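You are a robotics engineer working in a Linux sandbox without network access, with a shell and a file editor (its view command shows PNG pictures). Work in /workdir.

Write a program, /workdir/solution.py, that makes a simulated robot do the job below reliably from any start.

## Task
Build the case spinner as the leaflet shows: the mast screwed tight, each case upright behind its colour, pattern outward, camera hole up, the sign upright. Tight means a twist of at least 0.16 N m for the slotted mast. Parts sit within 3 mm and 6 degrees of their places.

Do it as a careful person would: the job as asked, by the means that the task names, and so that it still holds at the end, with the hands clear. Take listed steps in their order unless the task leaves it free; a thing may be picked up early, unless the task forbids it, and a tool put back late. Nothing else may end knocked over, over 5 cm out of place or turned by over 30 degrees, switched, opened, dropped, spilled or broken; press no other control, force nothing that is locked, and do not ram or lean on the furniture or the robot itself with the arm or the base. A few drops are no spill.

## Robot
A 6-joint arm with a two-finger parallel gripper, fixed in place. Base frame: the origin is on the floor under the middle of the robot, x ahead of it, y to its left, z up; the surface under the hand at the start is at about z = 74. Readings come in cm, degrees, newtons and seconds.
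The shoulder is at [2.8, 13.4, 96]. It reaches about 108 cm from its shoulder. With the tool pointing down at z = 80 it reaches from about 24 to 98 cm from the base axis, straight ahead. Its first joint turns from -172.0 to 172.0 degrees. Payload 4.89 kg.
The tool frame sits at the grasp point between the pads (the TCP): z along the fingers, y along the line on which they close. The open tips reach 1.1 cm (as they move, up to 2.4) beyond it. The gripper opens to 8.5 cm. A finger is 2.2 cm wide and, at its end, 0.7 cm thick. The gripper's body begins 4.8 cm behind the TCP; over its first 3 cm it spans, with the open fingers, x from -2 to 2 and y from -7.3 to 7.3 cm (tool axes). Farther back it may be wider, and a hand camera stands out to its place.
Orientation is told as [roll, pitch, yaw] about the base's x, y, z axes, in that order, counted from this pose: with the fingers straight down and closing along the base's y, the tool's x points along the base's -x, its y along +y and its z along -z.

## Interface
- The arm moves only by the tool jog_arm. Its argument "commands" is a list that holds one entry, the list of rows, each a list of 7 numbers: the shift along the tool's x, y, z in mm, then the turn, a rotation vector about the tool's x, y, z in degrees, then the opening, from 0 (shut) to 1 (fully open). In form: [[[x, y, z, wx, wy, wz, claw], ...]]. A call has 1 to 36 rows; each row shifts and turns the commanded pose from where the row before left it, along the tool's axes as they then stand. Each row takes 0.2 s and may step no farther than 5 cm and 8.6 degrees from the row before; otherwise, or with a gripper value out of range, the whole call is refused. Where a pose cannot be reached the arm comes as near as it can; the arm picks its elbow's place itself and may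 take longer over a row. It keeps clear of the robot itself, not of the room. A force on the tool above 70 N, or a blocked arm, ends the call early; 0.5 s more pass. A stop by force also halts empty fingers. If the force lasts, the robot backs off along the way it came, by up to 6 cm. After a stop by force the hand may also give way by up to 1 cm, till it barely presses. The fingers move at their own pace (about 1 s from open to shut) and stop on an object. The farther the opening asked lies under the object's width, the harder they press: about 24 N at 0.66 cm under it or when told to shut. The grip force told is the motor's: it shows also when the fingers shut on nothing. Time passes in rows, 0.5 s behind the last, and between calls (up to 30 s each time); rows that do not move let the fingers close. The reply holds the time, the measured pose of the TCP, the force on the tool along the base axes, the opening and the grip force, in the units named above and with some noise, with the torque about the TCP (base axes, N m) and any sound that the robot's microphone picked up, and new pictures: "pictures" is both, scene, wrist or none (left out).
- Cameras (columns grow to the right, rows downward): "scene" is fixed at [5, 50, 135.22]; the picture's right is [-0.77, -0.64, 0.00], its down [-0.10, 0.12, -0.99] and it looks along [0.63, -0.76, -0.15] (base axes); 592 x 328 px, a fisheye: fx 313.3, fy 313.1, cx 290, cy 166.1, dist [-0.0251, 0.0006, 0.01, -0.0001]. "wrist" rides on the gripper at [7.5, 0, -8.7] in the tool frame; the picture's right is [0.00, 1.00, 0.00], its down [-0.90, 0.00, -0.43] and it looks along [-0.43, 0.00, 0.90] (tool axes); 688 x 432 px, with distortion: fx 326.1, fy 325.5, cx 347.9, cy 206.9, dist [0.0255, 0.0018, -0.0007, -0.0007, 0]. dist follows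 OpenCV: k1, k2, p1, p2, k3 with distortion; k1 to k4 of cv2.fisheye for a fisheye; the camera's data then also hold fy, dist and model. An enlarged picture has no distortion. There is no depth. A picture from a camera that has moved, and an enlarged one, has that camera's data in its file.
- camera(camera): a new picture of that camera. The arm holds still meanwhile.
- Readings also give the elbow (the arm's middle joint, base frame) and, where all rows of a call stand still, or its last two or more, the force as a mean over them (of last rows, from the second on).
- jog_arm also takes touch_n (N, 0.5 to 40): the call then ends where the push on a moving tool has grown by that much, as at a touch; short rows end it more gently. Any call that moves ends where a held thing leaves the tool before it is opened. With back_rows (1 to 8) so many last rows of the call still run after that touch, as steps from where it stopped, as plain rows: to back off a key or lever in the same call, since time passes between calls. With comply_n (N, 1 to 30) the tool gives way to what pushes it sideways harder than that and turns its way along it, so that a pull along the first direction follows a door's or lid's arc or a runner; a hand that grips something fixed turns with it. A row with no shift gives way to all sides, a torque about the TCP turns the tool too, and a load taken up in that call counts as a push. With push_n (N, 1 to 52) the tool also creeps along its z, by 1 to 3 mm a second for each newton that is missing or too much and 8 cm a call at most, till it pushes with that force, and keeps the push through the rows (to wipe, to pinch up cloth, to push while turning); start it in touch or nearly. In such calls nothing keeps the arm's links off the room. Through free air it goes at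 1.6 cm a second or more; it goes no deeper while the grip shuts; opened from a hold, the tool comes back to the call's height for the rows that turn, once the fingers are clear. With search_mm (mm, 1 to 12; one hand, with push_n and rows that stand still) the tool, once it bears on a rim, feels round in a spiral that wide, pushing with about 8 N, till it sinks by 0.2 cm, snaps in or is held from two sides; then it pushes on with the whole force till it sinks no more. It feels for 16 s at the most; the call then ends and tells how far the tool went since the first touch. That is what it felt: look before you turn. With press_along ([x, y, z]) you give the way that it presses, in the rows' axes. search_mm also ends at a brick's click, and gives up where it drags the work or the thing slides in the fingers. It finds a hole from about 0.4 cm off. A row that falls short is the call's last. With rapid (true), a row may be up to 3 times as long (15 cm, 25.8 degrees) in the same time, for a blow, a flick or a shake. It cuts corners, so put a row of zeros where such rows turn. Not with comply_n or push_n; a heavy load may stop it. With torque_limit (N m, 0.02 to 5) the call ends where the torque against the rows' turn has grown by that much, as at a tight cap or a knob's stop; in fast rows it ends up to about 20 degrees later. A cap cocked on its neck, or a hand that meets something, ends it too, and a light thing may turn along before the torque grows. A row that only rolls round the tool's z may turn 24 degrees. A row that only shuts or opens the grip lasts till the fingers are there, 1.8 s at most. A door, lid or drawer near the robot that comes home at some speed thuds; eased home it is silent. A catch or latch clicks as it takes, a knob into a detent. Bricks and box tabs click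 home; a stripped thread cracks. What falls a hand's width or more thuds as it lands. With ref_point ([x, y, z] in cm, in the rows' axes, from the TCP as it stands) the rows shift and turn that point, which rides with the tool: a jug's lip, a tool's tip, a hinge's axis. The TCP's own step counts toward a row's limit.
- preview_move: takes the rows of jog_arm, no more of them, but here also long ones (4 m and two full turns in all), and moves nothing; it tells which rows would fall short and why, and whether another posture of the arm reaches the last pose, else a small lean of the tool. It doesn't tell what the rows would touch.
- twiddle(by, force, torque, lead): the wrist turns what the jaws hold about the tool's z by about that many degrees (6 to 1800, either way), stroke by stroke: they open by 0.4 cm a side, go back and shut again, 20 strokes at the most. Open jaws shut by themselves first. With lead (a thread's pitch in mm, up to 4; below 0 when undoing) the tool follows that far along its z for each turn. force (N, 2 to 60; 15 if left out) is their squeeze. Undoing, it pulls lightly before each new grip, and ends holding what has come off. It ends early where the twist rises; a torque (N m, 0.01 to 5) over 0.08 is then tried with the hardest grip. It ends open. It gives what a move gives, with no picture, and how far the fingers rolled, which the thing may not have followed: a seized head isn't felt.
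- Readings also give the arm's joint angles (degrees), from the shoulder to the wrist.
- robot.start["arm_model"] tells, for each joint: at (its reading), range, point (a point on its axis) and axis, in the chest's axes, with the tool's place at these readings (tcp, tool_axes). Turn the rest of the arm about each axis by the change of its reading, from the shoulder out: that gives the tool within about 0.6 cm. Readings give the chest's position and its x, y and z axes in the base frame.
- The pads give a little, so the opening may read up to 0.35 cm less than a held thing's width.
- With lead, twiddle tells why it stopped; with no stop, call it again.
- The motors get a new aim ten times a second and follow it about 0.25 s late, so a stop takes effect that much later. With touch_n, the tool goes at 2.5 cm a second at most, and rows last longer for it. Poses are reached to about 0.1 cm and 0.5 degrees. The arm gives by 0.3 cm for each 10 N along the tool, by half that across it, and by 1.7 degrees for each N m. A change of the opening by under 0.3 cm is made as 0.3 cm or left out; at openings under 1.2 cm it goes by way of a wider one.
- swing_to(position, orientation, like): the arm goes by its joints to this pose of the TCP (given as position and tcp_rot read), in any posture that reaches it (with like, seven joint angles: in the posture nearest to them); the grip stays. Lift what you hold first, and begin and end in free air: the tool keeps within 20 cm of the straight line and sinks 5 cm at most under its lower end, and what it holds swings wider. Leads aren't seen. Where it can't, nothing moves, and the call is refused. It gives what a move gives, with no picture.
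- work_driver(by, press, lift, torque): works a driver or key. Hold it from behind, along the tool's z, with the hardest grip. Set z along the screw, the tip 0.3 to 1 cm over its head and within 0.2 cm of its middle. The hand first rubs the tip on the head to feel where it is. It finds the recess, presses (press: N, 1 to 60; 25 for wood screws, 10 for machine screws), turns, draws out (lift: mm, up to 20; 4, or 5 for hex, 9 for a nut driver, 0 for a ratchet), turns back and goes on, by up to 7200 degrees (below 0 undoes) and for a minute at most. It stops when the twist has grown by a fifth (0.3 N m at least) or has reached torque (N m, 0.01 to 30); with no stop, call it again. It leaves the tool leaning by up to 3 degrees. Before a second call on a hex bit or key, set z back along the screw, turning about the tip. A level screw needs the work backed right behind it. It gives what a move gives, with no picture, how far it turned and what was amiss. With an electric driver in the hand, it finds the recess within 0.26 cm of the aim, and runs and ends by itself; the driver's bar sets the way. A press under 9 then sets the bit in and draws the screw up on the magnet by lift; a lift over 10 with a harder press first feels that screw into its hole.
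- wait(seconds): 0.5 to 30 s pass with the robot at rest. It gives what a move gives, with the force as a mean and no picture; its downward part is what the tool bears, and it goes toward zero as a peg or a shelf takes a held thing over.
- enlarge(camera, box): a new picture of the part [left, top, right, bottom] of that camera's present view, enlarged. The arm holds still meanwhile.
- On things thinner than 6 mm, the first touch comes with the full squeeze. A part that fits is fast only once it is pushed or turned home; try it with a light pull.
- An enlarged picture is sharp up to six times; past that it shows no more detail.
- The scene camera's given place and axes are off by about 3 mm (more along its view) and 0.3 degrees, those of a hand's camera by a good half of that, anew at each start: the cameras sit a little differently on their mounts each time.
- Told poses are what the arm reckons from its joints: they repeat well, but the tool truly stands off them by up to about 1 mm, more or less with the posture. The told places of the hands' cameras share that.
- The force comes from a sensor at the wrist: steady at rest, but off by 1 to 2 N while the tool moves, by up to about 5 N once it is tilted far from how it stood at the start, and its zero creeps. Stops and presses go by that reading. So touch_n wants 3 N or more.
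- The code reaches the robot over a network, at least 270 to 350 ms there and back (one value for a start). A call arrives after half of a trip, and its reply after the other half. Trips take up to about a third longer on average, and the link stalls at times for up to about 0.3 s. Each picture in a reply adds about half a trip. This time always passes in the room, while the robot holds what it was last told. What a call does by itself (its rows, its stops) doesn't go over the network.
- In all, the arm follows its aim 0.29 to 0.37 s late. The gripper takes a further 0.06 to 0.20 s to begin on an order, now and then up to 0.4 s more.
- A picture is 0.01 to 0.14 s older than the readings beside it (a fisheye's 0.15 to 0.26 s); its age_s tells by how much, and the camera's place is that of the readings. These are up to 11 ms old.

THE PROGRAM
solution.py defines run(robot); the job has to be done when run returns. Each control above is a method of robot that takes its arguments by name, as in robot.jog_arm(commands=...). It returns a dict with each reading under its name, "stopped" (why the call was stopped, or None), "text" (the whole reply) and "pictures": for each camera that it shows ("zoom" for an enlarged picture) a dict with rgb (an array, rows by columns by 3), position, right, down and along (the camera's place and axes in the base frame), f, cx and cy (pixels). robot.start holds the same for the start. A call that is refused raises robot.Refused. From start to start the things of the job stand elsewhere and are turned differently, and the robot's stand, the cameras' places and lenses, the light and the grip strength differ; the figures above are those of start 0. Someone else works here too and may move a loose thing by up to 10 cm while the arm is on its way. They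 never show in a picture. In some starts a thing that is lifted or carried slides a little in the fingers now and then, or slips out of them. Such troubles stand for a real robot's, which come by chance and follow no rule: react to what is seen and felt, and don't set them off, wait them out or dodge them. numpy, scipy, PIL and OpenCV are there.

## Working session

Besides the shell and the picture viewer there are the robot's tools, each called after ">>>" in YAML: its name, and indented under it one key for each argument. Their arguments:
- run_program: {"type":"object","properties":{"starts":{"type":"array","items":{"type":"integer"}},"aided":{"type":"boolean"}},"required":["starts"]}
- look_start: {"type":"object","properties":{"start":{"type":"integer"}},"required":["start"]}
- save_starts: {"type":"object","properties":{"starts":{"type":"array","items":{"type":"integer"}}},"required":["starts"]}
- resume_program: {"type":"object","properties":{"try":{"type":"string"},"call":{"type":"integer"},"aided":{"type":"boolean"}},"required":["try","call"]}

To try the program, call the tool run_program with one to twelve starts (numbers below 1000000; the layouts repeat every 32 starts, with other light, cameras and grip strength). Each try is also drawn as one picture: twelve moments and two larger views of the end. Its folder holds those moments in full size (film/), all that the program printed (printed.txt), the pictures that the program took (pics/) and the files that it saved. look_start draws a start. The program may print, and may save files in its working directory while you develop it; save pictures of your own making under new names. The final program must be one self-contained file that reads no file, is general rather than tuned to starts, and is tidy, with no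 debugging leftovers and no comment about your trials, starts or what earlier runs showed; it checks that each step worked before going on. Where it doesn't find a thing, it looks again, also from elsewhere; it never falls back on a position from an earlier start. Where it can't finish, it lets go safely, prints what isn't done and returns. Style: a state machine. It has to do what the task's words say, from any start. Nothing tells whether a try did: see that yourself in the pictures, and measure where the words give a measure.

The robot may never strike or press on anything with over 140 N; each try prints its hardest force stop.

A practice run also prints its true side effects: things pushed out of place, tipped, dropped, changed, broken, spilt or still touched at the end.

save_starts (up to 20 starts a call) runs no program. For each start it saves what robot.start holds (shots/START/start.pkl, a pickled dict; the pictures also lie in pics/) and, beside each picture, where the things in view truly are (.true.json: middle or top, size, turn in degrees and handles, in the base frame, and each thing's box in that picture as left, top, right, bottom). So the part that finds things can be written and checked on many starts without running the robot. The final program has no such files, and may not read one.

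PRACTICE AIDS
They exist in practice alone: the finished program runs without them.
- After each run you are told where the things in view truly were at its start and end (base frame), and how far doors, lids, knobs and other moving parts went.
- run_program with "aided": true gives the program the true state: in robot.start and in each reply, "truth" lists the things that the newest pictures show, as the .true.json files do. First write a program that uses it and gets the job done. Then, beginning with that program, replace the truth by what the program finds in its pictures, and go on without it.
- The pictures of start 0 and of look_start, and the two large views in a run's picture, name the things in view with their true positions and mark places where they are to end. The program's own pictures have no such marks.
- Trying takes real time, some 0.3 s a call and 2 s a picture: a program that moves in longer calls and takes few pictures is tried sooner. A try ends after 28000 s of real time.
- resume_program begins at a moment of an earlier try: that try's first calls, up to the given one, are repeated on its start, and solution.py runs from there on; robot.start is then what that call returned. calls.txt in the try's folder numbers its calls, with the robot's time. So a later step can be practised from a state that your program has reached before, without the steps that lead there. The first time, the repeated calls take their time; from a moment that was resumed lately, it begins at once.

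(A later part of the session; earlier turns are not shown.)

```bash
cd /workdir; cat src/70_job.py
```

```text
# --------------------------------------------------------------------------
# The job
# --------------------------------------------------------------------------

TWIST = 0.25            # N m, with a margin over the 0.16 that count as tight
MOST_SETBACKS, MOST_PLANS = 24, 80
# Views of the table as (point seen, from the mat's middle; yaw; tilt; distance):
SURVEY_VIEWS = (((-6, 28), 0, 30, 42), ((-4, 26), -90, 10, 42), ((-2, -4), -90, 10, 42), ((-6, -8), 0, 30, 42),
                ((-6, -34), 0, 30, 42), ((-4, -20), 90, 10, 42), ((0, -40), 90, 20, 42))
FOOT_VIEWS = (((0, 0), 130, 12, 30), ((0, 0), 45, 25, 30), ((0, 0), -45, 25, 40), ((0, 0), -130, 12, 30))
# Where a part is tried next if it does not go in:
CASE_NUDGES = [shift(x, y) for x, y in ((0, 0), (0, 0.15), (0, -0.15), (0.4, 0), (-0.4, 0), (0, 0.3), (0, -0.3))]
SIGN_NUDGES = [turn(z=angle) for angle in (0, 0, 1.5, -1.5, 3, -3)]
RACK_NUDGES = [shift(y=y) for y in (0, 0.15, -0.15, 0.3, -0.3, 0.45, -0.45)]


class Step:
    """A part's place on the part of an earlier step, and how far above that place it is lined up."""

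    def __init__(self, name, kind, base, place, rise, turns=(0,)):
        self.name, self.kind, self.base, self.place, self.rise, self.turns = name, kind, base, place, rise, turns
        self.part = None

    def seats(self):
        return [self.base.part.pose @ self.place @ turn(z=angle) for angle in self.turns]

    def nearest_seat(self, where):
        seats = self.seats()
        if len(seats) > 2:
            return seats[0] @ turn(z=heading((inverse(seats[0]) @ where)[:3, 0]))
        return min(seats, key=lambda seat: gap(seat, where)[1])

    def at_rest(self, where):
        """The pose that the part takes when it is let go in its nearest seat: a case leans on its holder's front."""
        return self.nearest_seat(where) @ (shift(y=0.09) @ turn(x=3) if self.base.kind is HOLDER else np.eye(4))

    def holds(self, thing):
        """Tells whether a part is in its seat, which centres it if it is down; the sign alone can be down and yet off."""
        seat = self.nearest_seat(thing.pose)
        x, y, z = (inverse(seat) @ thing.pose)[:3, 3]
        return (not thing.is_lost and math.hypot(x, y) < (0.25 if self.kind is SIGN else 0.5) and -0.6 < z < 0.3
                and gap(seat, thing.pose)[1] < 5.8)


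def leaflet_stages():
    """The leaflet's pictures in their order; the steps within one may come in any order."""
    def on_post(kind, height):
        return Step(f'the {kind.name} on the post', kind, foot, shift(z=height), STUD_TOP + 1.0 - height, range(0, 360, 30))

    foot = Step('the foot on the mat', FOOT, None, None, 0)
    ring, disc = on_post(RING, FOOT_TOP), on_post(DISC, FOOT_TOP + RING_HEIGHT)
    collar, mast = on_post(COLLAR, FOOT_TOP + RING_HEIGHT + DISC_HEIGHT), on_post(MAST, SHOULDER)
    holders = [Step(f'the holder behind {colour}', HOLDER, disc,
                    turn(z=90 * side) @ shift(PEG_CIRCLE, 0, DISC_PLATE) @ turn(z=90), PEG_HEIGHT + 1.2)
               for side, colour in enumerate(COLOURS)]
    cases = [Step(f'the {colour} case in its holder', CASES[colour], holder, shift(z=HOLDER_FLOOR),
                  HOLDER_FRONT - HOLDER_FLOOR + 1.5) for colour, holder in zip(COLOURS, holders)]
    sign = Step('the sign in the slot', SIGN, mast, shift(z=MAST_HEIGHT - SLOT_DEPTH), SLOT_DEPTH + 1.0, (0, 180))
    return [[foot], [ring], [disc], [collar], [mast], holders, cases, [sign]]


class State(enum.Enum):
    """Each state's value names the method of Job that does its work and gives the next state."""
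    SURVEY = 'survey'
    CHOOSE = 'choose'
    SEARCH = 'search'
    REACH = 'reach'
    PUSH = 'push'
    TAKE = 'take'
    CARRY = 'carry'
    LOWER = 'lower'
    REGRIP = 'regrip'
    TIGHTEN = 'tighten'
    RELEASE = 'release'
    CHECK = 'check'
    REVIEW = 'review'
    RECOVER = 'recover'
    GIVE_UP = 'give_up'
    END = 'end'


class Job:
    """The state machine."""

    def __init__(self, robot):
        self.robot, self.arm, self.world = robot, Arm(robot), World()
        self.planner = Planner(self.world, self.arm.kinematics)
        self.camera = Camera(robot.start['pictures']['wrist'], self.arm.told)
        self.stages = leaflet_stages()
        self.steps = [step for stage in self.stages for step in stage]
        self.step = None        # the step at hand; none while a part is only moved aside
        self.plan = None
        self.way_out = None     # the free pose from which the hand went in close
        self.is_carrying = False
        self.is_in_doubt = False    # something went wrong since what is built was last looked over
        self.strays = set()     # kinds of parts that had to be searched for, and may face any way since
        self.setbacks = self.plans_made = 0

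    def run(self):
        state = State.SURVEY
        while state is not State.END:
            try:
                state = getattr(self, state.value)()
            except Exception as trouble:
                print(f'Trouble in state {state.name}: {trouble}')
                self.setbacks += 1
                if state is State.GIVE_UP:
                    state = State.END
                else:
                    state = State.RECOVER if self.setbacks < MOST_SETBACKS + 3 else State.GIVE_UP

    # Means that the states share

    def due(self):
        """The open steps of the first stage that is not finished."""
        return next(filter(None, ([step for step in stage if step.part is None] for stage in self.stages)), [])

    def go(self, *waypoints, **options):
        why = self.arm.move(*waypoints, **options)
        self.check_grip()
        if why:
            raise Trouble(f'the arm was stopped: {why}')

    def check_grip(self):
        if self.is_carrying:
            thing, grasp = self.plan.thing, self.plan.grasp
            thing.pose = self.arm.tool @ inverse(grasp.tool)
            if self.arm.width < 0.5 * grasp.width or 'left the tool' in self.arm.reading['text']:
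                self.is_carrying, thing.is_lost = False, True
                raise Trouble(f'the {thing.kind.name} slipped out of the fingers')

    def travel(self, goal):
        if self.is_carrying:
            thing, grasp = self.plan.thing, self.plan.grasp
            self.go(*self.planner.route(self.arm.aim, goal, grasp.width, thing, grasp), stride=2.5, swing=6.0)
        else:
            self.go(*self.planner.route(self.arm.aim, goal, max(self.arm.width, self.arm.opening)))

    def look(self):
        view = View(self.robot.camera(camera='wrist')['pictures']['wrist'], self.camera, self.arm.told, self.arm.width)
        self.arm.agree_with(view.tool)
        return view

    def look_closer(self, view, point):
        """An enlarged view of what is round a point in the view that was taken last."""
        middle = np.clip(view.project(point), 45, np.array(view.clear.shape[::-1]) - 45)
        picture = self.robot.enlarge(camera='wrist', box=np.r_[middle - 44, middle + 44].round().astype(int).tolist())
        return View(picture['pictures']['zoom'], self.camera, self.arm.told, self.arm.width)

    def look_from(self, sights):
        """Views for each (point, yaw, tilt, distance) that the arm can look along."""
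        views = []
        for sight in sights:
            tool = self.planner.viewpoint(*sight, self.camera)
            if tool is not None:
                self.travel(tool)
                self.arm.set_opening(FULL_OPENING)
                views.append(self.look())
        if not views:
            raise Trouble('there is no place to look from')
        return views

    def look_round(self, point, yaws, distance=28):
        side = 1 if self.arm.kinematics.attitude(self.arm.aim)[2] > 0 else -1
        return self.look_from([(point, side * yaw, 28, distance) for yaw in yaws])

    def look_over_mat(self, sights):
        middle = self.world.the(MAT).middle
        return self.look_from([(middle + (*spot, 1.6), *angles) for spot, *angles in sights])

    def shut_on_part(self):
        thing, width = self.plan.thing, self.plan.grasp.width
        self.arm.set_opening(0.0)
        if self.arm.width < 0.5 * width or abs(self.arm.width - width) > 0.45:
            raise Trouble(f'the fingers did not shut on the {thing.kind.name}')

    def lift(self, seen_from):
        """Notes how the part was last seen to sit between the fingers, and lifts it."""
        grasp = self.plan.grasp
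        off = inverse(seen_from) @ self.plan.thing.pose @ grasp.tool
        grasp.tool = grasp.tool @ shift(-off[0, 3], 0, -off[2, 3])
        self.is_carrying, self.way_out = True, None
        self.go(shift(z=LIFT) @ self.arm.aim, stride=0.8)

    def let_go(self):
        """Opens the fingers and takes them off the part."""
        away = way_off(self.arm.aim)
        self.is_carrying, self.way_out = False, shift(*RETREAT * away) @ self.arm.aim
        self.arm.set_opening(max(self.arm.opening, self.plan.grasp.opening))
        if self.plan.grasp.clings:
            self.go(shift(*2.2 * unit(away * (1, 1, 0))) @ self.arm.aim, stride=0.5)
        self.go(shift(*3 * away) @ self.arm.aim, stride=1.0)
        self.go(self.way_out, stride=2.0)
        self.way_out = None

    def holds_part(self):
        """Tells whether the part is in the hand; one that is as wide as the open hand may have come along in it unasked."""
        if self.plan.grasp.clings and not self.is_carrying:
            self.arm.set_opening(0.0)
            self.is_carrying = self.arm.width > 0.5 * FULL_OPENING
            self.check_grip()
        return self.is_carrying

    def measure_grip(self, view):
        """Finds the part in the hand; one that is seen to have slid down or swung in the fingers is from now on held as it is.

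        A ring is too low to slide far, and the thin sign is seen edge-on, which hides a slide.
        """
        plan, thing = self.plan, self.plan.thing
        held = Thing(thing.kind, view.tool @ inverse(plan.grasp.tool))
        spread = PINCHED if thing.kind.rack and not plan.grasp.can_build else GRIPPED
        firm = self.world.fit(held, [view], spread, thing, frame=view.tool, reaches=(0.8, 0.4, 0.2, 0.1)[not thing.kind.rack:])
        thing.pose = firm.pose
        if thing.kind in (RING, COLLAR) or (thing.kind is SIGN and plan.grasp.can_build):
            return
        slides = itertools.product((0,), (0, -10, 10)) if firm.all_round > 0.7 else itertools.product((0, 0.9), range(-21, 22, 7))
        guesses = [shift(z=-drop) @ view.tool @ turn(y=swing) @ inverse(plan.grasp.tool) for drop, swing in slides]
        fits = [self.world.fit(Thing(thing.kind, guess), [view], SLID, thing, frame=view.tool, reaches=(1.5, 0.8, 0.4, 0.2, 0.1))
                for guess in guesses]
        pads = (0, 0, tip_reach(plan.grasp.width) - 1)
        fits = [fit for fit in fits if carry(fit.pose @ plan.chosen.tool, pads)[2] < carry(view.tool, pads)[2] + 0.4]
        slid = max(fits, key=lambda fit: fit.all_round, default=firm)
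        if slid.all_round > max(firm.all_round + 0.1, WELL_SEEN):
            thing.pose, plan.grasp.tool = slid.pose, inverse(slid.pose) @ view.tool
            if self.planner.cost_at(thing, plan.grasp, plan.goal, plan.rise) == math.inf:
                raise Trouble(f'the {thing.kind.name} cannot be put down as it is held')

    def follow_goal(self, view):
        """Brings the place of the step at hand up to date."""
        base = self.step.base.part
        place = inverse(base.pose) @ self.plan.goal
        if self.step.kind is not DISC and not self.world.follow_spinner([view]):
            raise Trouble('the spinner is not where it was')
        if base.kind is MAST:
            self.world.follow(base, [view], BUILT_IN, reaches=(0.5, 0.25, 0.12))
        self.plan.goal = base.pose @ place

    def above_goal(self, is_measured=True):
        """The part's pose when it is lined up: high enough for a slide that is not seen, and off a holder's tall wall."""
        margin = SAG if self.plan.thing.kind.rack or not is_measured else 0.0
        aside = 0.0 if self.step is None or self.step.base.kind is not HOLDER else 0.3 if is_measured else 1.2
        return shift(z=self.plan.rise + margin) @ self.plan.goal @ shift(y=-aside)

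    def line_up(self, nudge):
        """Measures the part in the hand and its place in one picture, and moves it right above that."""
        for _ in range(4):
            view = self.look()
            self.measure_grip(view)
            if self.step:
                self.follow_goal(view)
            now, wanted = self.plan.thing.pose, self.above_goal() @ nudge
            distance, angle = gap(now, wanted)
            if angle < 0.7:
                wanted[:3, :3] = now[:3, :3]
            self.go(wanted @ inverse(now) @ self.arm.aim, stride=1.0, swing=3.0)
            if distance < 0.2 and angle < 1.5:
                return

    def feel_way_down(self):
        """Lowers the lined-up part to a little under its goal at most; tells whether it came to bear on something."""
        x, y, z = (self.plan.goal - self.above_goal())[:3, 3]
        ways = (0, 0, z + self.plan.rise), (x, y, z + self.plan.rise - 0.8), (x, y, z - 0.7)
        return self.arm.feel(*(shift(*way) @ self.arm.aim for way in ways), force=4 if self.plan.thing.kind.rack else 6, stride=0.2)

    def centre_in_slot(self):
        """Eases the sign in the hand, and brings it along the slot to the middle."""
        goal = self.plan.goal
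        along = goal[:3, 0] * (inverse(self.plan.thing.pose) @ goal)[0, 3]
        self.go(shift(z=0.7) @ self.arm.aim, shift(*along + 0.7 * UP) @ self.arm.aim, stride=0.3)
        self.arm.feel(shift(z=-1.2) @ self.arm.aim, force=4, stride=0.2)

    def height(self):
        """How far the part in the hand is above its goal."""
        self.check_grip()
        return self.plan.thing.pose[2, 3] - self.plan.goal[2, 3]

    def locate(self, step, thing):
        """Finds a part in or near its seat from two sides, and if need be from more, or takes it for lost; gives the views."""
        world, views = self.world, []
        thing.pose, thing.is_lost = step.at_rest(thing.pose), False
        for yaws in ((55, -55), (100, 0, -100)):
            views += self.look_round(carry(thing.pose, (0, 0, 1.5 * thing.kind.half[2])), yaws)
            world.follow_spinner(views)
            seat = step.at_rest(thing.pose)
            fit = world.fit(Thing(thing.kind, seat), views, SEATED, thing, frame=seat, reaches=(0.8, 0.4, 0.2, 0.12))
            if fit.support >= WELL_SEEN and step.holds(fit.thing):
                break
        else:
            guesses = [Thing(thing.kind, shift(z=rise) @ seat) for rise in (0, 1, 2.5, 4.5)]
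            fit = max([fit] + [world.fit(guess, views, GUESSED, thing) for guess in guesses], key=lambda fit: fit.support)
        thing.pose, thing.is_lost = fit.pose, fit.support < WELL_SEEN
        return views

    def accept(self, step, thing):
        thing.pose, thing.base, step.part = step.at_rest(thing.pose), step.base.part, thing
< truncated lines 298-320 >
... near = self.look_over_mat(SURVEY_VIEWS), self.look_over_mat(FOOT_VIEWS)
        self.camera.learn_mount(wide + near)
        for kind in (MAT, FOOT, DISC):
            world.search_table([kind], wide, least=0.3)
            thing = world.the(kind)
            thing.pose = world.fit(world.grounded(thing, thing), wide, LEVEL, thing).pose
        adjust([world.the(FOOT), world.the(DISC)], wide + near, world.things, LEVEL, camera=self.camera)
        world.follow(world.the(MAT), wide, LEVEL)
        world.search_table(world.missing(), wide)
        world.find_peg(wide + near)
        self.steps[0].part = world.the(FOOT)
        return State.SEARCH if world.missing() else State.CHOOSE

    def choose(self):
        """Plans the easiest of the steps that are due, or else a move that makes one of them possible."""
        pairs = [(step, thing) for step in self.due() for thing in self.world.loose(step.kind)]
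        for step, thing in pairs:
            if step.holds(thing) and thing.kind is not MAST:
                self.accept(step, thing)
                return State.CHOOSE
        self.plans_made += 1
        if self.due() and (self.setbacks >= MOST_SETBACKS or self.plans_made > MOST_PLANS):
            return State.GIVE_UP
        if (self.due() and not pairs) or any(thing.is_lost for thing in self.world.things):
            return State.SEARCH
        if self.is_in_doubt or not self.due():
            return State.REVIEW
        options = [(plan, step) for step, thing in pairs
                   for plan in itertools.islice(self.planner.plans(thing, step.seats(), step.rise), 1)]
        if options:
            self.plan, self.step = min(options, key=lambda option: option[0].cost)
            for thing in self.planner.in_the_way(self.plan.thing, self.plan.goal):
                for plan in self.planner.ways_aside(thing, {'upright', thing.rest}):
                    self.plan, self.step = plan, None
                    return State.REACH
            return State.REACH
        for step, thing in pairs:
            self.plan, self.step = self.planner.detour(thing, step.seats(), step.rise), None
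            if self.plan is None and not any(self.planner.ways_aside(thing, thing.kind.rests)):
                self.plan = self.planner.push(thing)
            if self.plan:
                return State.REACH
        for _, thing in pairs:
            thing.is_lost = True
        raise Trouble(f'there is no way to put {self.due()[0].name}')

    def search(self):
        """Looks for lost parts in their seats and round where they were, and then all over the table from new sides."""
        world = self.world
        self.strays.update(world.missing())
        for thing in [thing for thing in world.things if thing.is_lost]:
            spot = np.array([*thing.middle[:2], TABLE_TOP + 2])
            for step in self.due():
                if thing.is_lost and step.kind is thing.kind and math.dist(spot[:2], step.seats()[0][:2, 3]) < 5:
                    self.locate(step, thing)
            if thing.is_lost:
                views = self.look_from([(spot, yaw, tilt, 40) for yaw, tilt in ((-80, 20), (0, 30), (80, 20))])
                world.search(thing.kind, views, spot[:2] - 18, spot[:2] + 18)
        if world.missing():
            vary = self.planner.random.uniform
            sights = [(spot + vary(-5, 5, 2), yaw + vary(-40, 40), vary(10, 35), vary(34, 46)) for spot, yaw, _, _ in SURVEY_VIEWS]
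            world.search_table(world.missing(), self.look_over_mat(sights))
        world.things = [thing for thing in world.things if not thing.is_lost]
        if self.due() and not any(world.loose(step.kind) for step in self.due()):
            raise Trouble(f'the {self.due()[0].kind.name} cannot be found')
        return State.CHOOSE

    def reach(self):
        """Brings the hand over the part, and makes sure that it lies as it was planned."""
        thing, grasp = self.plan.thing, self.plan.grasp
        hover = thing.as_taken @ grasp.tool @ shift(z=-APPROACH)
        yaw = self.arm.kinematics.attitude(hover)[2]
        is_racked = thing.kind.rack and thing.rest == 'upright' and thing.kind not in self.strays
        faces = (-1, 1) if thing.kind.rack and not is_racked and abs(thing.pose[2, 1]) < 0.7 else ()
        views = self.look_from([(thing.middle, heading(side * thing.pose[:3, 1]), 50, 27) for side in faces]
                               + [(thing.middle, yaw - math.copysign(70, yaw), 28, 28)])
        if self.planner.clearances([hover], FULL_OPENING, self.planner.obstacles()).min() < 1.5:
            self.arm.set_opening(grasp.opening)
        self.travel(hover)
        views.append(self.look())
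        fit = self.world.settle(thing, views) if is_racked else self.world.recognise(thing, views)
        if fit.support < WELL_SEEN or self.world.fit(fit.thing, views[-1:], SEATED, thing, reaches=(0.2,)).support < 0.3:
            thing.is_lost = True
            raise Trouble(f'the {thing.kind.name} is not where it was')
        thing.pose = fit.pose
        if np.linalg.norm(carry(self.plan.start, thing.kind.corners) - carry(thing.pose, thing.kind.corners), axis=1).max() > 0.7:
            return State.CHOOSE
        return State.TAKE if grasp.width else State.PUSH

    def push(self):
        """Pushes a part that cannot be taken where it lies into the open."""
        plan, thing = self.plan, self.plan.thing
        tool, way = plan.start @ plan.grasp.tool, (plan.goal - plan.start)[:3, 3]
        self.way_out = tool @ shift(z=-APPROACH)
        self.arm.set_opening(0.0)
        self.go(self.way_out, tool @ shift(z=-4), stride=2.0)
        if self.arm.feel(tool, force=6):
            raise Trouble(f'the fingers met something on their way to the {thing.kind.name}')
        self.way_out, thing.pose, thing.is_lost = None, plan.goal, True
        if self.arm.feel(shift(*way + PUSH_GAP * unit(way)) @ tool, force=20, stride=0.3):
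            self.planner.blame(plan)
        self.go(shift(*0.3 * UP - 0.8 * unit(way)) @ self.arm.aim, stride=0.5)
        self.go(shift(z=RETREAT) @ self.arm.aim, stride=2.0)
        self.is_in_doubt = True
        return State.SEARCH

    def take(self):
        """Puts the fingers round the part, looks whether it is still there, shuts them and lifts it."""
        thing, grasp = self.plan.thing, self.plan.grasp
        tool = thing.as_taken @ grasp.tool
        self.way_out = tool @ shift(z=-APPROACH)
        self.arm.set_opening(grasp.opening)
        self.go(self.way_out, tool @ shift(z=-7), stride=2.0)
        if self.arm.feel(tool, force=6) and gap(self.arm.tool, tool)[0] > 0.25:
            raise Trouble(f'the fingers met something on their way to the {thing.kind.name}')
        view = self.look()
        least = WELL_SEEN if grasp.can_build else 0.3
        if not self.world.follow(thing, [view], AT_HAND, least, reaches=(0.5, 0.25, 0.12)):
            thing.is_lost = True
            raise Trouble(f'the {thing.kind.name} is not between the fingers')
        if self.step and thing.kind is MAST and gap(thing.pose, self.plan.goal)[0] < 1.0:
            return State.TIGHTEN
        seen_from = view.tool
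        if thing.as_taken is not thing.pose:    # a part that leans in its rack would jam there
            thing.pose = thing.levelled(carry(thing.footing, thing.kind.rack.centre)).pose
            self.go(thing.pose @ grasp.tool, stride=0.4)
            seen_from = self.arm.aim
        self.shut_on_part()
        self.lift(seen_from)
        return State.CARRY

    def carry(self):
        self.travel(self.above_goal(is_measured=False) @ self.plan.grasp.tool)
        return State.LOWER

    def lower(self):
        """Lowers the part till it bears on something; where that is not yet its place, it feels round or tries again."""
        plan, kind = self.plan, self.plan.thing.kind
        home, rim = 0.9 if kind.rack or kind is MAST else 0.45, plan.rise - 0.6
        is_flat = Thing(kind, plan.goal).is_on_edge
        nudges = [np.eye(4)] * 4 if not is_flat else RACK_NUDGES if not self.step else SIGN_NUDGES if kind is SIGN else CASE_NUDGES
        for attempt, nudge in enumerate(nudges):
            self.line_up(nudge)
            self.way_out = self.arm.aim
            is_borne = self.feel_way_down()
            if self.height() > home:
                self.measure_grip(self.look())
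            if self.step and kind.rack is not CASE_RACK and home - 0.23 < self.height() < rim:
                self.arm.press_down(12, 3)
                if kind is SIGN and self.height() < home:
                    self.centre_in_slot()
            for _ in range(2):
                if not self.step and is_flat and home < self.height() < rim:
                    self.arm.press_down(8, 4)
            height = self.height()
            if is_borne and (height < home or (attempt > 1 and not self.step and not is_flat)):
                return State.TIGHTEN if self.step and kind is MAST else State.RELEASE
            self.go(self.way_out, stride=1.0)
            if is_flat and (height > rim or not is_borne or (plan.can_regrip and self.arm.width < plan.grasp.width - 0.15)):
                break
        if plan.can_regrip:
            return State.REGRIP
        raise Trouble(f'the {kind.name} does not go into its place')

    def regrip(self):
        """Stands a flat part that may have slid on the mat, where the opened fingers keep it upright, and takes it anew."""
        plan, thing = self.plan, self.plan.thing
        plan.can_regrip, self.way_out = False, None
        stand = self.planner.way_down(plan, self.planner.open_places(thing, thing.kind.rests['upright']))
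        self.travel(shift(z=stand.rise + SAG) @ stand.goal @ stand.grasp.tool)
        self.way_out = self.arm.aim
        if not self.arm.feel(shift(z=-SAG) @ stand.goal @ stand.grasp.tool, force=4, stride=0.2):
            raise Trouble(f'the {thing.kind.name} does not reach the mat')
        self.is_carrying, thing.pose, plan.grasp = False, stand.goal, copy.copy(plan.chosen)
        for span in (5, 1):
            tool = thing.pose @ plan.grasp.tool
            self.arm.set_opening(plan.grasp.width + 1.2)
            self.go(tool_pose(tool[:3, 3] - 0.4 * UP, self.arm.kinematics.attitude(tool)[2]), stride=0.5, swing=3.0)
            self.arm.set_opening(plan.grasp.width + 0.2)
            if not self.world.follow_along(thing, self.look(), span):
                thing.is_lost = True
                raise Trouble(f'the {thing.kind.name} does not stand between the fingers')
        self.arm.set_opening(plan.grasp.width + 1.2)
        self.go(thing.pose @ plan.grasp.tool, stride=0.5, swing=3.0)
        self.shut_on_part()
        self.lift(self.arm.aim)
        return State.CARRY

    def tighten(self):
        """Turns the mast down its thread until the twist has risen to what is asked."""
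        plan = self.plan
        self.is_carrying, self.way_out, plan.thing.pose = False, shift(z=RETREAT) @ self.arm.aim, plan.goal
        distance, angle = gap(plan.grasp.tool, plan.chosen.tool)
        if distance > 0.4 or angle > 1.5:
            self.arm.set_opening(plan.grasp.opening)
            self.go(shift(z=THREAD_LENGTH) @ plan.goal @ plan.chosen.tool, stride=1.0, swing=3.0)
        for _ in range(4):
            self.arm.call('twiddle', by=1800, force=20, torque=TWIST, lead=THREAD_PITCH)
            self.arm.opening, why = self.arm.width, self.arm.reading['stopped']
            if why:
                break
        if 'rose to the torque' not in str(why):
            self.let_go()
            raise Trouble(f'the mast did not get tight: {why}')
        return State.RELEASE

    def release(self):
        self.plan.thing.pose = self.plan.goal
        self.let_go()
        if self.holds_part():
            raise Trouble(f'the {self.plan.thing.kind.name} does not leave the fingers')
        return State.CHECK if self.step else State.CHOOSE

    def check(self):
        """Looks whether the part sits in its place, and whether the loose things are still in theirs."""
        thing, step, foot = self.plan.thing, self.step, self.world.the(FOOT)
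        stand = foot.pose
        views = self.locate(step, thing)
        if not step.holds(thing):
            raise Trouble(f'{step.name} is not as it should be')
        if thing.kind is MAST:
            top = step.at_rest(thing.pose) @ shift(z=MAST_HEIGHT)
            thing.pose = top @ shift(z=-MAST_HEIGHT) @ turn(z=slot_heading(self.look_closer(views[-1], top[:3, 3]), top))
        self.accept(step, thing)
        if gap(stand, foot.pose)[0] < 0.25:
            self.world.move(foot, stand)    # as it was measured from right above, which is truer
        self.world.check_loose_things(views)
        return State.CHOOSE

    def review(self):
        """Looks whether what was built on the disc and the mast still holds; if not, its step becomes due again."""
        views = self.look_round(self.world.the(FOOT).middle + 6 * UP, (80, 0, -80), 36)
        if not self.world.follow_spinner(views):
            raise Trouble('the spinner cannot be made out')
        for step in self.steps[1:]:
            if step.part and step.base.kind is not FOOT and self.world.is_gone(step.part, views):
                self.locate(step, step.part)
                if not step.holds(step.part):
                    self.reopen(step)
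        self.is_in_doubt = False
        if self.due():
            self.world.check_loose_things(views)
            return State.CHOOSE
        print('The case spinner is built.')
        return State.END

    def recover(self):
        """Backs the hand away; a part that it still holds is set down. While nothing is built, all is looked at anew."""
        way_out, self.way_out, self.is_in_doubt = self.way_out, None, True
        if self.plan:
            self.planner.blame(self.plan)
            if not self.is_carrying and self.arm.opening == 0:
                self.arm.set_opening(self.plan.grasp.opening)
        if way_out is not None:
            self.go(way_out, stride=1.0)
        if self.plan and self.holds_part():
            thing = self.plan.thing
            thing.is_lost = False
            shunned = None if self.step else Thing(thing.kind, self.plan.goal).rest
            self.plan, self.step = self.planner.way_down(self.plan, self.planner.free_places(thing, thing.kind.rests), shunned), None
            return State.CARRY
        return State.CHOOSE if self.steps[1].part else State.SURVEY

    def give_up(self):
        """Says what is not done, stands what the hand holds on whatever is under it, and lifts the hand clear."""
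        print('Not done:', ', '.join(step.name for step in self.steps if step.part is None))
        if self.is_carrying:
            self.arm.feel(shift(z=TABLE_TOP + 2 - self.arm.aim[2, 3]) @ self.arm.aim, force=4)
        if self.plan:
            self.let_go()
        return State.END


def run(robot):
    Job(robot).run()
```

```bash
cd /workdir; cat src/60_plan.py; ls runs | tail -30
```

```text
# --------------------------------------------------------------------------
# Planning
# --------------------------------------------------------------------------

X_AXIS, Y_AXIS = np.eye(3)[:2]
PAD_HALF = 1.1
APPROACH, LIFT, RETREAT = 10.0, 5.0, 6.0
SAG = 2.3       # how far a part may slide down in the fingers unseen
AMPLE = 2.6
PUSH_GAP = 0.9      # between the fingers and a part when a push begins
SHUT_REACH = 2.36   # of the shut fingers' ends beyond the TCP


class Grasp:
    """A way to hold a part: the tool's pose in the part's frame, and the opening on it and on the way to it."""

    def __init__(self, tip, way, closing, width, room, cost, can_build=True):
        self.tool = pose(np.array([np.cross(closing, way), closing, way]).T, tip - way * tip_reach(width))
        self.width, self.opening, self.cost, self.can_build = width, width + room, cost, can_build
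        self.clings = width >= FULL_OPENING     # such a part stays in the open hand unless a rack strips it off


def slanted(lean, down=-UP):
    """The fingers' direction, leant from one that points down at the part toward the part's x axis."""
    return down * math.cos(math.radians(lean)) + X_AXIS * math.sin(math.radians(lean))


def corner_drop(lean):
    """How far a leaning finger's corner lies under the middle of its tip."""
    return PAD_HALF * abs(math.sin(math.radians(lean)))


def round_grasps(width, height):
    return [Grasp(height * UP, -UP, turn(z=yaw)[:3, 1], width, room, 0.0)
            for yaw in range(0, 360, 15) for room in (2.4, 1.3)]


def lying_grasps(down, width, depths, offsets=(0.5, 2.0), rooms=(2.0, 1.2), frame=np.eye(4), leans=(0, 20, 35, 45, 55), cost=0.0):
    """Grasps along a frame's z axis on a part that lies on a face; they lean along its x axis, so that it can be stood up."""
    grasps = []
    for lean, x, side, depth, room, end in itertools.product(leans, offsets, (-1, 1), depths, rooms, (-1, 1)):
        tip = np.array([-end * x, 0, width / 2]) + down * (depth - corner_drop(lean))
        grasps.append(Grasp(tip, slanted(end * lean, down), side * UP, width, room, cost + 1.0 - depth, can_build=False))
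        grasps[-1].tool = frame @ grasps[-1].tool
    return grasps


def edge_grasps(spots, width, depth):
    """Grasps on both faces of a part that has fallen any way round; a spot on its edge is (x, z, the lean that leads inward)."""
    return [Grasp(np.array([x, 0, z]) + depth * slanted(inward + lean), slanted(inward + lean), side * Y_AXIS, width, room, 1.0, False)
            for (x, z, inward), lean, side, room in itertools.product(spots, range(-45, 46, 15), (-1, 1), (2.0, 1.2))]


def corner_spots(half, bottom, top):
    return [(side * half, z, -side * inward) for side in (-1, 1) for z, inward in ((top, 45), (bottom, 135))]


def mast_grasps():
    """Upright it is taken by the head; lying, by the shaft, where it swings the more the farther that is from its weight."""
    grasps = round_grasps(3.2, MAST_HEIGHT - 3.3)
    for lean, height, side, room in itertools.product((35, 45, 55, 75, 90, 105, 120), np.arange(3.7, 12), (-1, 1), (2.0, 1.0)):
        tip = np.array([1.05 - corner_drop(90 - lean), 0, height])
        if height > 6.5 or lean > 60:
            grasps.append(Grasp(tip, slanted(lean), side * Y_AXIS, 1.6, room, 0.08 * (height - 9) ** 2, can_build=False))
    return grasps


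def holder_grasps():
    grasps = []
    for x, lean, side in itertools.product((0, -2, 2, -2.7, 2.7, -3.3, 3.3), range(-60, 61, 15), (-1, 1)):
        cost = 0.05 * abs(x) + (0.4 if x * side > 0 else 0.0)
        for room in (2.0, 1.2):
            if abs(lean) <= 30:
                tip = np.array([x, 0.795, HOLDER_FRONT + 0.35 + corner_drop(lean)])
                grasps.append(Grasp(tip, slanted(lean), side * Y_AXIS, 0.3, room, cost))
            if abs(x) < 3 or abs(lean) <= 15:
                tip = np.array([x, 0, 0.7 + corner_drop(lean)])
                grasps.append(Grasp(tip, slanted(lean), side * Y_AXIS, 1.89, room, cost + 0.3))
    grasps += edge_grasps(corner_spots(3.6, 0.8, 2.5) + [(0, 0.5, 180)], 1.89, 1.7)
    return grasps + lying_grasps(Y_AXIS, HOLDER_FRONT, (0.45, 0.0)) + lying_grasps(-Y_AXIS, HOLDER_HEIGHT, (0.65, 0.0))


def case_grasps():
    """A hollow case sits firmly by a top corner, with the camera outside that.

    Lying hollow up it is taken by a wall; lying pattern up it just fits into the open hand, and more
    loosely so by its rounded shoulders.
    """
    grasps = [Grasp(np.array([3.25 * side, 0, CASE_HEIGHT - 1.1]) + depth * slanted(lean), slanted(lean), -side * Y_AXIS,
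                    1.14, room, 1.7 - depth)
              for side in (-1, 1) for lean in range(-40, 41, 10) for depth in (1.7, 1.2) for room in (2.0, 1.3)]
    grasps += edge_grasps(corner_spots(3.25, 1.1, CASE_HEIGHT - 1.1) + [(-3.6, 6.5, 90), (3.6, 6.5, -90)], 1.14, 1.7)
    left, right = (shift(x, 0, CASE_HEIGHT / 2) @ turn(y=90) for x in (-CASE_HALF, CASE_HALF - CASE_WALL))
    walls = [(shift(z=-down) @ wall, 0.15 * down) for wall in (left, right) for down in (0, 2.4, 4.8)]
    walls += [(shift(x, 0, z), 1.0) for x in (-1.8, 1.8) for z in (0, CASE_HEIGHT - CASE_WALL)]
    for wall, cost in walls:
        grasps += lying_grasps(-Y_AXIS, CASE_WALL, (0.2,), (-0.3,), frame=wall, cost=cost)
    grasps += lying_grasps(Y_AXIS, 2 * CASE_HALF - 0.1, (-0.33,), (0, 1), (0.8,), left @ shift(z=0.05), (0,))
    return grasps + lying_grasps(Y_AXIS, 2 * CASE_HALF, (0.25,), (-0.8, -2.5), (0.8,), left, (35, 45, 55))


def sign_grasps():
    grasps = [Grasp(np.array([x, 0, SIGN_HEIGHT - 3.4 + corner_drop(lean)]), slanted(lean), side * Y_AXIS, 0.4, room, 0.15 * abs(x))
              for x in (0, -2, 2, -3.5, 3.5) for lean in range(-45, 46, 15) for side in (-1, 1) for room in (2.0, 1.2)]
    grasps += edge_grasps(corner_spots(4.6, 0.9, SIGN_HEIGHT - 0.9) + [(0, 0.5, 180)], 0.4, 2.0)
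    return grasps + [grasp for down in (Y_AXIS, -Y_AXIS) for grasp in lying_grasps(down, SIGN_HEIGHT, (0.11,), (-0.8, 1.5))]


GRASPS = {RING: round_grasps(4.8, 0.2), COLLAR: round_grasps(3.0, 0.2), DISC: round_grasps(3.4, 0.7),
          MAST: mast_grasps(), HOLDER: holder_grasps(), SIGN: sign_grasps(), **{case: case_grasps() for case in CASES.values()}}
CASE_SHELL = Kind('shell', [box((-CASE_HALF, CASE_HALF), (-0.58, -0.38), (0, CASE_HEIGHT)),
                            *(box((-CASE_HALF, CASE_HALF), (-0.58, 0.58), (z, z + CASE_WALL)) for z in (0, CASE_HEIGHT - CASE_WALL)),
                            *(box((x, x + CASE_WALL), (-0.58, 0.58), (0, CASE_HEIGHT)) for x in (-CASE_HALF, CASE_HALF - CASE_WALL))])
LEAFLET = Kind('leaflet', [box((0, 15), (-27, 27), (0, 34))])
SHELF = Kind('shelf', [box((0, 30), (-80, 80), (0, 30))])


def way_off(tools):
    """The way in which the open hand leaves a part: up, or backward if it leans far."""
    return np.where(tools[..., 2:3, 2] > -0.84, -tools[..., :3, 2], UP)


def set_down_rise(thing):
    return 3.5 if thing.kind.rack else 2.0


class Plan:
    """How a thing is held, where it goes, and from how far above it is lowered there."""

    def __init__(self, thing, grasp, goal, rise, cost):
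        self.thing, self.goal, self.rise, self.cost = thing, goal, rise, cost
        self.start = thing.pose
        self.chosen, self.grasp = grasp, copy.copy(grasp)   # the second follows how the thing truly sits in the hand
        self.can_regrip = thing.kind.rack is not None and grasp.can_build


class Planner:
    """Finds grasps, places to set things down, places to look from, and ways that touch nothing."""

    def __init__(self, world, kinematics):
        self.world, self.kinematics = world, kinematics
        self.random = np.random.default_rng(1)
        self.failures = collections.Counter()   # of grasps
        self.bad_spots = []

    def blame(self, plan):
        """Makes the grasp of a plan that went wrong dearer, and the spots at both its ends."""
        self.failures[plan.chosen] += 1
        self.bad_spots += [(plan.start @ plan.chosen.tool)[:3, 3], plan.goal[:3, 3]]

    def dread(self, poses):
        """A cost for each pose that grows with the plans that went wrong near it."""
        return sum(np.exp(-np.square(poses[..., :3, 3] - spot).sum(-1) / 4) for spot in self.bad_spots)

    def obstacles(self, spared=None):
        """The things, and the room behind and above the mat that the leaflet and the shelf may take up."""
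        things = [thing for thing in self.world.things if thing is not spared]
        for mat in self.world.every(MAT):
            things += [Thing(LEAFLET, shift(*mat.pose[:3, 3]) @ shift(19.3) @ turn(y=35)), Thing(SHELF, shift(*mat.pose[:3, 3]) @ shift(18, 0, 64))]
        return things

    def balls(self, tools, width, load=None):
        """The hand, the arm's near end and the points of a load, slid or not, as balls for each pose of the tool."""
        balls = hand_balls(round(width, 1))
        if load is not None:
            balls = np.vstack([balls, np.c_[load, np.zeros(len(load))], np.c_[load, np.zeros(len(load))]])
        centres = balls[:, :3] @ tools[:, :3, :3].transpose(0, 2, 1) + tools[:, None, :3, 3]
        if load is not None:
            centres[:, -len(load):, 2] -= SAG
        arm = self.kinematics.solve(tools)[2]
        return np.concatenate([centres, arm], 1), np.r_[balls[:, 3], np.full(arm.shape[1], ARM_RADIUS)]

    def clearances(self, tools, width, obstacles, load=None):
        """For the table and each obstacle, and for each pose of the tool: the gap, up to an ample one."""
        centres, radii = self.balls(np.array(tools), width, load)
        gaps = np.full((1 + len(obstacles), len(tools)), AMPLE)
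        gaps[0] = np.minimum(AMPLE, (centres[..., 2] - radii).min(1) - TABLE_TOP)
        by_axis = np.ascontiguousarray(centres.transpose(2, 0, 1))
        lows, highs = by_axis - radii - AMPLE, by_axis + radii + AMPLE
        low, high = lows.min((1, 2)), highs.max((1, 2))
        for row, thing in zip(gaps[1:], obstacles):
            middle, extent = thing.middle, np.abs(thing.pose[:3, :3]) @ thing.kind.half
            if (low < middle + extent).all() and (high > middle - extent).all():
                tool, ball = np.nonzero(((lows < (middle + extent)[:, None, None]) & (highs > (middle - extent)[:, None, None])).all(0))
                if len(tool):
                    np.minimum.at(row, tool, thing.distance(centres[tool, ball]) - radii[ball])
        return gaps

    def tightness(self, grasp, where, thing, way_out):
        """A cost for how near the hand comes to things, holding a part at a pose and leaving it open; infinite for a touch."""
        tool, others = where @ grasp.tool, self.obstacles(thing)
        shut = self.clearances([shift(z=rise) @ tool for rise in (0, 2, LIFT)], grasp.width, others).min(1)
        if shut.min() < 0.08:
            return math.inf
        leaving = [shift(*way_out * distance) @ tool for distance in (0, 1.2, 2.5, 4, 6, 8, APPROACH)]
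        itself = Thing(CASE_SHELL if thing.kind.rack is CASE_RACK else thing.kind, where)
        opened = self.clearances(leaving, grasp.opening, others + [itself]).min(1)
        gaps = np.minimum(np.r_[shut, AMPLE], opened)
        return math.inf if gaps.min() < 0.08 else 3 * np.square(np.maximum(0.9 - gaps, 0)).sum()

    def strain(self, tools, offsets):
        """A cost for each pose that grows with lean and near the end of the reach; infinite if it or a pose off it is beyond."""
        reserve, last, _ = self.kinematics.solve(tools)
        for offset in offsets:
            beside = tools.copy()
            beside[:, :3, 3] += offset
            reserve = np.minimum(reserve, self.kinematics.solve(beside)[0])
        lean = np.degrees(np.arccos(np.clip(-tools[:, 2, 2], -1, 1)))
        cost = 0.015 * lean + 0.25 * np.maximum(4 - reserve, 0) + 0.003 * np.abs(last) + 3 * np.square(tools[:, 2, 1])
        return np.where((reserve < 0) | (lean > 63), math.inf, cost)

    def strain_at_goal(self, tools, rise):
        return self.strain(tools, [(rise + SAG) * UP, RETREAT * way_off(tools)])

    def plans(self, thing, goals, rise, is_building=True):
        """The best way to take a thing to each of some poses, coming down from a rise above it; the cheapest first.

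        The costs of tightness at both ends are slow to find, so they are added only as a way comes up in the queue.
        """
        grasps = [grasp for grasp in GRASPS[thing.kind]
                  if (grasp.can_build or not is_building) and not (grasp.clings and thing.is_on_edge)]
        holds, start = np.array([grasp.tool for grasp in grasps]), thing.as_taken
        picks = start @ holds
        costs = self.strain(picks, [LIFT * UP, -APPROACH * picks[:, :3, 2]]) + self.dread(picks)
        costs += [grasp.cost + 0.5 * self.failures[grasp] for grasp in grasps]
        costs = costs + np.reshape([self.strain_at_goal(goal @ holds, rise) + self.dread(goal) for goal in goals], (-1, len(costs)))
        costs[np.ix_([not Thing(thing.kind, goal).is_on_edge for goal in goals], [grasp.clings for grasp in grasps])] = math.inf
        at_pick = functools.cache(lambda h: self.tightness(grasps[h], start, thing, -picks[h, :3, 2]))
        queue = sorted((cost, 0, g, h) for (g, h), cost in np.ndenumerate(costs) if cost < math.inf)
        tried, served = 0, set()
        while queue:
            cost, known, g, h = heapq.heappop(queue)
            if g in served:
                continue
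            if known == 2:
                served.add(g)
                yield Plan(thing, grasps[h], goals[g], rise, cost)
            elif known == 0 or tried < 400:
                cost += self.tightness(grasps[h], goals[g], thing, way_off(goals[g] @ holds[h])) if known else at_pick(h)
                tried += known
                if cost < math.inf:
                    heapq.heappush(queue, (cost, known + 1, g, h))

    def open_places(self, thing, attitude):
        """Poses with an attitude on the most open parts of the mat."""
        mat, chosen = self.world.the(MAT), []
        spots = carry(mat.pose, np.mgrid[-10:8.1:2, -34:34.1:2, 1:2].reshape(3, -1).T * (1, 1, MAT_THICKNESS))
        room = np.min([other.distance(spots + height * UP) for other in self.obstacles(thing) if other is not mat
                       for height in (0.5, 3)], axis=0)
        radius = np.linalg.norm(carry(attitude, thing.kind.corners)[:, :2], axis=1).max()
        costs = 0.3 * np.maximum(13 - room, 0) + 0.01 * np.linalg.norm(spots - thing.middle, axis=1)
        for i in np.argsort(costs + 0.04 * np.maximum(mat.middle[0] - 4 - spots[:, 0], 0)):
            if len(chosen) < 5 and room[i] > radius + 0.9 and all(math.dist(spots[i], spots[j]) > 5 for j in chosen):
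                chosen.append(i)
        return [shift(*spots[i]) @ turn(z=yaw) @ attitude for i in chosen for yaw in range(0, 360, 30)]

    def free_places(self, thing, rests):
        """Poses in which a thing can be left: on the open mat or, for a flat part on edge, in the empty racks."""
        racks = [rack.pose for rack in self.world.every(thing.kind.rack)
                 if all(other.distance(carry(rack.pose, 2 * UP)) > 1.5 for other in self.obstacles(thing) if other.kind in NEEDED)]
        places = []
        for attitude in (thing.kind.rests[rest] for rest in rests):
            if Thing(thing.kind, attitude).is_on_edge:
                places += [rack @ turn(z=yaw) @ attitude for rack in racks for yaw in (0, 180)]
            else:
                places += self.open_places(thing, attitude)
        return places

    def in_the_way(self, part, seat):
        """The other loose things that lie in a part's seat, or just over or under it."""
        column = np.vstack([carry(shift(z=rise) @ seat, part.kind.body) for rise in (-1.5, 0, 3)])
        return [thing for kind in NEEDED if kind is not FOOT for thing in self.world.loose(kind)
                if thing is not part and thing.distance(column).min() < 0.6]

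    def ways_aside(self, thing, rests):
        return self.plans(thing, self.free_places(thing, rests), set_down_rise(thing), False)

    def detour(self, thing, goals, rise):
        """A plan that sets a thing down, upright if it can, where it can be taken on to its goal or to a better rest."""
        onward = [(goals, rise, True)]
        for endings in ('upright', 'end', ('lying', 'back', 'front')):
            places = self.free_places(thing, [rest for rest in thing.kind.rests if rest.endswith(endings)])
            options = ((plan.cost + self.cost_onward(plan, onward), plan) for plan in self.plans(thing, places, set_down_rise(thing), False))
            options = list(itertools.islice((option for option in options if option[0] < math.inf), 8))
            if options:
                return min(options, key=lambda option: option[0])[1]
            onward.append((places, set_down_rise(thing), False))
        return None

    def cost_onward(self, plan, ways):
        """The cost of going on from a plan's goal by the first of some ways that is open; each later one counts as dearer."""
        thing = plan.thing
        before, thing.pose = thing.pose, plan.goal
        cost = next((5 * rank + onward.cost for rank, way in enumerate(ways) for onward in self.plans(thing, *way)), math.inf)
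        thing.pose = before
        return cost

    def slides(self, thing, others):
        """Level shifts over the mat, the cheaper the more they take a thing into the open; it may scrape along the racks."""
        body, here, found = carry(thing.pose, thing.kind.body), thing.middle - self.world.the(MAT).middle, []
        is_movable = np.array([other.kind in NEEDED for other in others])
        for yaw, length in itertools.product(range(0, 360, 15), (3, 5, 8, 12, 16)):
            way = length * turn(z=yaw)[:3, 0]
            x, y, _ = here + way
            if min(-12.5, here[0]) < x < max(9, here[0] + 0.1) and abs(y) < max(35, abs(here[1])):
                gaps = np.array([other.distance(body + np.linspace(0, way, length + 1)[:, None]).min(1) for other in others])
                scrapes = np.maximum(np.minimum(gaps[:, 0], 0.6) - 0.15 - gaps.min(1), 0)
                room, slant = gaps[:, -1].min(), 1 - np.abs(unit(way) @ thing.pose[:3, :3]).max()
                if not scrapes[is_movable].any():
                    found.append((0.5 * max(6 - room, 0) + 3 * (room < 0.5) + 5 * scrapes.sum() + 0.05 * length + 5 * slant, way))
        return found

    def pushers(self, thing, way, aside):
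        """Poses of the tool with the shut fingers behind a thing, so far aside of its middle's way; just over the mat or higher.

        The hand never leans back, which would wedge a thin part under the finger tips.
        """
        frame = shift(*thing.middle[:2], self.world.the(MAT).pose[2, 3] + MAT_THICKNESS) @ turn(z=heading(way)) @ shift(y=aside)
        along, across, up = carry(inverse(frame) @ thing.pose, thing.kind.body).T
        tools = []
        for height in (0.06, 1.9, 3.8):
            lane = along[(np.abs(across) < 1.6) & (up > 1.3 * height)]
            for yaw, sideways, forward in itertools.product(range(0, 360, 90), range(-40, 41, 20), (0, 15, 30)) if len(lane) else ():
                tool = turn(x=sideways) @ turn(y=forward) @ tool_pose((0, 0, 0), yaw)
                tools.append(shift(lane.min() - PUSH_GAP - PAD_HALF, 0, height + np.abs(tool[2, :2]) @ (PAD_HALF, 0.7)) @ tool)
        return frame @ np.reshape(tools, (-1, 4, 4)) @ shift(z=-SHUT_REACH)

    def push(self, thing):
        """A plan that pushes a thing into the open, or None."""
        others = [other for other in self.obstacles(thing) if other.kind is not MAT and other.distance(thing.middle) < 45]

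        def easiest(cost, way, tools):
            costs = cost + self.strain(tools, [way, way + RETREAT * UP, -APPROACH * tools[:, :3, 2]]) + self.dread(tools)
            costs += 0.3 * (tools[:, 2, 3] - TABLE_TOP)
            checks = [(np.eye(4), shift(z=-distance), others + [thing]) for distance in (0, 2, 4, 7, APPROACH)]
            checks += [(shift(*share * way), np.eye(4), others) for share in np.linspace(0.15, 1.1, 7)]
            gaps = np.full(len(tools), AMPLE)
            for along, back, obstacles in checks:
                alive = (costs < math.inf) & (gaps > 0.3)
                if alive.any():
                    gaps[alive] = np.minimum(gaps[alive], self.clearances(along @ tools[alive] @ back, 0.0, obstacles)[1:].min(0))
            costs += np.where(gaps > 0.3, 3 * np.square(np.maximum(1.0 - gaps, 0)), math.inf)
            tool = inverse(thing.pose) @ tools[costs.argmin()]
            grasp = Grasp(carry(tool, tip_reach(0) * UP), tool[:3, 2], tool[:3, 1], 0.0, 0.0, 0.0, can_build=False)
            return Plan(thing, grasp, shift(*way) @ thing.pose, 0.0, costs.min())

        options = sorted(((cost + 0.12 * abs(aside) * np.linalg.norm(way), way, aside)
                          for cost, way in self.slides(thing, others) for aside in (0, -1.8, 1.8)), key=lambda option: option[0])
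        options = ((cost, way, self.pushers(thing, way, aside)) for cost, way, aside in options)
        plans = (easiest(cost, way, tools) for cost, way, tools in options if len(tools))
        return min(itertools.islice((plan for plan in plans if plan.cost < math.inf), 6), key=lambda plan: plan.cost, default=None)

    def cost_at(self, thing, grasp, goal, rise):
        """The cost of putting a thing that is held to a goal."""
        tool = goal @ grasp.tool
        if grasp.clings and not Thing(thing.kind, goal).is_on_edge:
            return math.inf
        return self.strain_at_goal(tool[None], rise)[0] + self.tightness(grasp, goal, thing, way_off(tool))

    def way_down(self, plan, places, shunned=None):
        """A plan that sets the thing that is held down on one of some places, upright if that is not a rest to be shunned."""
        thing, rise = plan.thing, set_down_rise(plan.thing)
        dislikes = [10 if rest == shunned else 5 * (rest != 'upright') for rest in (Thing(thing.kind, goal).rest for goal in places)]
        for grasp in (plan.grasp, plan.chosen):
            costs = np.add([self.cost_at(thing, grasp, goal, rise) for goal in places], dislikes)
            if (costs < math.inf).any():
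                other = Plan(thing, plan.chosen, places[costs.argmin()], rise, costs.min())
                other.grasp = copy.copy(grasp)
                return other
        raise Trouble(f'there is no place to set the {thing.kind.name} down')

    def viewpoint(self, target, yaw, tilt, distance, camera):
        """A pose in reach and in free air from which the camera sees a point about as asked, or None."""
        options = itertools.product((0, -25, 25, -50, 50, -80, 80, 180), (1, 0.6, 1.3, 0.2), (0, 5, -4, 11))
        for swing, share, farther in sorted(options, key=lambda o: abs(o[0]) / 25 + 3 * abs(o[1] - 1) + abs(o[2]) / 6):
            tool = turn(z=yaw + swing) @ turn(y=12 - tilt * share) @ pose(POINTING_DOWN)
            sight = (turn(z=yaw + swing) @ turn(y=-tilt * share))[:3, :3] @ -UP
            tool = shift(*(target - (distance + farther) * sight - carry(tool, camera.mount[:3, 3]))) @ tool
            if self.kinematics.reserve(tool) > 1.5 and self.clearances([tool], FULL_OPENING, self.obstacles()).min() > 2.5:
                return tool
        return None

    def is_open(self, a, b, width, obstacles, load):
        """Tells whether the straight way from a to b is in reach and no tighter than it has to be; least, if it is plumb."""
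        tools = np.array([a] + self.kinematics.between(a, b, 2.0, 8.0))
        reserve = self.kinematics.solve(tools)[0]
        if reserve.min() < min(0.0, reserve[0] - 0.1):
            return False
        gaps = self.clearances(tools, width, obstacles, load)
        if np.abs(a - b)[:2].max() < 1e-3:
            return bool((gaps.min(1) > np.minimum(0.3, gaps[:, 0] - 0.1)).all())
        return bool((gaps[:, 1:].min(1) > np.clip(gaps[:, [0, -1]].min(1) - 0.15, 0.5, 1.5)).all())

    def route(self, start, goal, width, held=None, grasp=None):
        """Waypoints that lead up from a pose, across above the loose things, and down to another pose."""
        obstacles, load = self.obstacles(held), None if held is None else carry(inverse(grasp.tool), held.kind.body)
        is_open = functools.partial(self.is_open, width=width, obstacles=obstacles, load=load)
        depth = max(tool[2, 3] - (centres[0, :, 2] - radii).min()
                    for tool in (start, goal) for centres, radii in [self.balls(tool[None], width, load)])
        is_short = math.dist(start[:2, 3], goal[:2, 3]) < 4 and gap(start, goal)[1] < 15
        lowest = max(start[2, 3], goal[2, 3]) if is_short else TABLE_TOP + (7 if held else 9) + depth
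        for rise in range(0, 24, 3):
            first, last = (shift(z=max(0.0, lowest + rise - tool[2, 3])) @ tool for tool in (start, goal))
            if is_open(first, last) and is_open(start, first) and is_open(goal, last):
                return [first, last, goal]
        way = self.way_round(start, goal, is_open, lambda tool: self.clearances([tool], width, obstacles, load).min() > 1.2)
        waypoints, here = [], 0
        while here < len(way) - 1:
            here = next(there for there in range(len(way) - 1, here, -1) if there == here + 1 or is_open(way[here], way[there]))
            waypoints.append(way[here])
        return waypoints

    def way_round(self, start, goal, is_open, is_roomy):
        """Grows ways from both ends, first straight up and then by steps at random, until two of them can be joined."""
        trees = [[[end]] + [[end, above] for above in (shift(z=rise) @ end for rise in (1.5, 3, 6, 9)) if is_open(end, above)]
                 for end in (start, goal)]
        for attempt in range(2000):
            ways, others = trees[attempt % 2], trees[1 - attempt % 2]
            way = ways[self.random.integers(len(ways))]
            step = self.random.normal((-1, 0, 1, 0, 0, 0), (4, 4, 3, 8, 8, 25)) * self.random.uniform(0.4, 1.6)
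            attitude = self.kinematics.attitude(way[-1]) + step[3:]
            tool = tool_pose(way[-1][:3, 3] + step[:3], attitude[2], attitude[:2])
            if self.kinematics.reserve(tool) > 0.5 and is_roomy(tool) and is_open(way[-1], tool):
                ways.append(way + [tool])
                for other in (min(others, key=lambda other: np.dot(gap(other[-1], tool), (1, 0.15))), others[-1]):
                    if is_open(tool, other[-1]):
                        joined = ways[-1] + other[::-1]
                        return joined[::-1] if attempt % 2 else joined
        raise Trouble('no free way was found')
032_start352
032_start356
032_start359
032_start362
033_start362
034_start362
035_start386
035_start389
035_start392
035_start394
035_start396
035_start399
035_start400
035_start403
035_start404
035_start407
035_start409
035_start415
036_start417
036_start420
036_start422
036_start423
036_start427
036_start434
036_start438
036_start439
036_start440
036_start442
036_start445
036_start448
```

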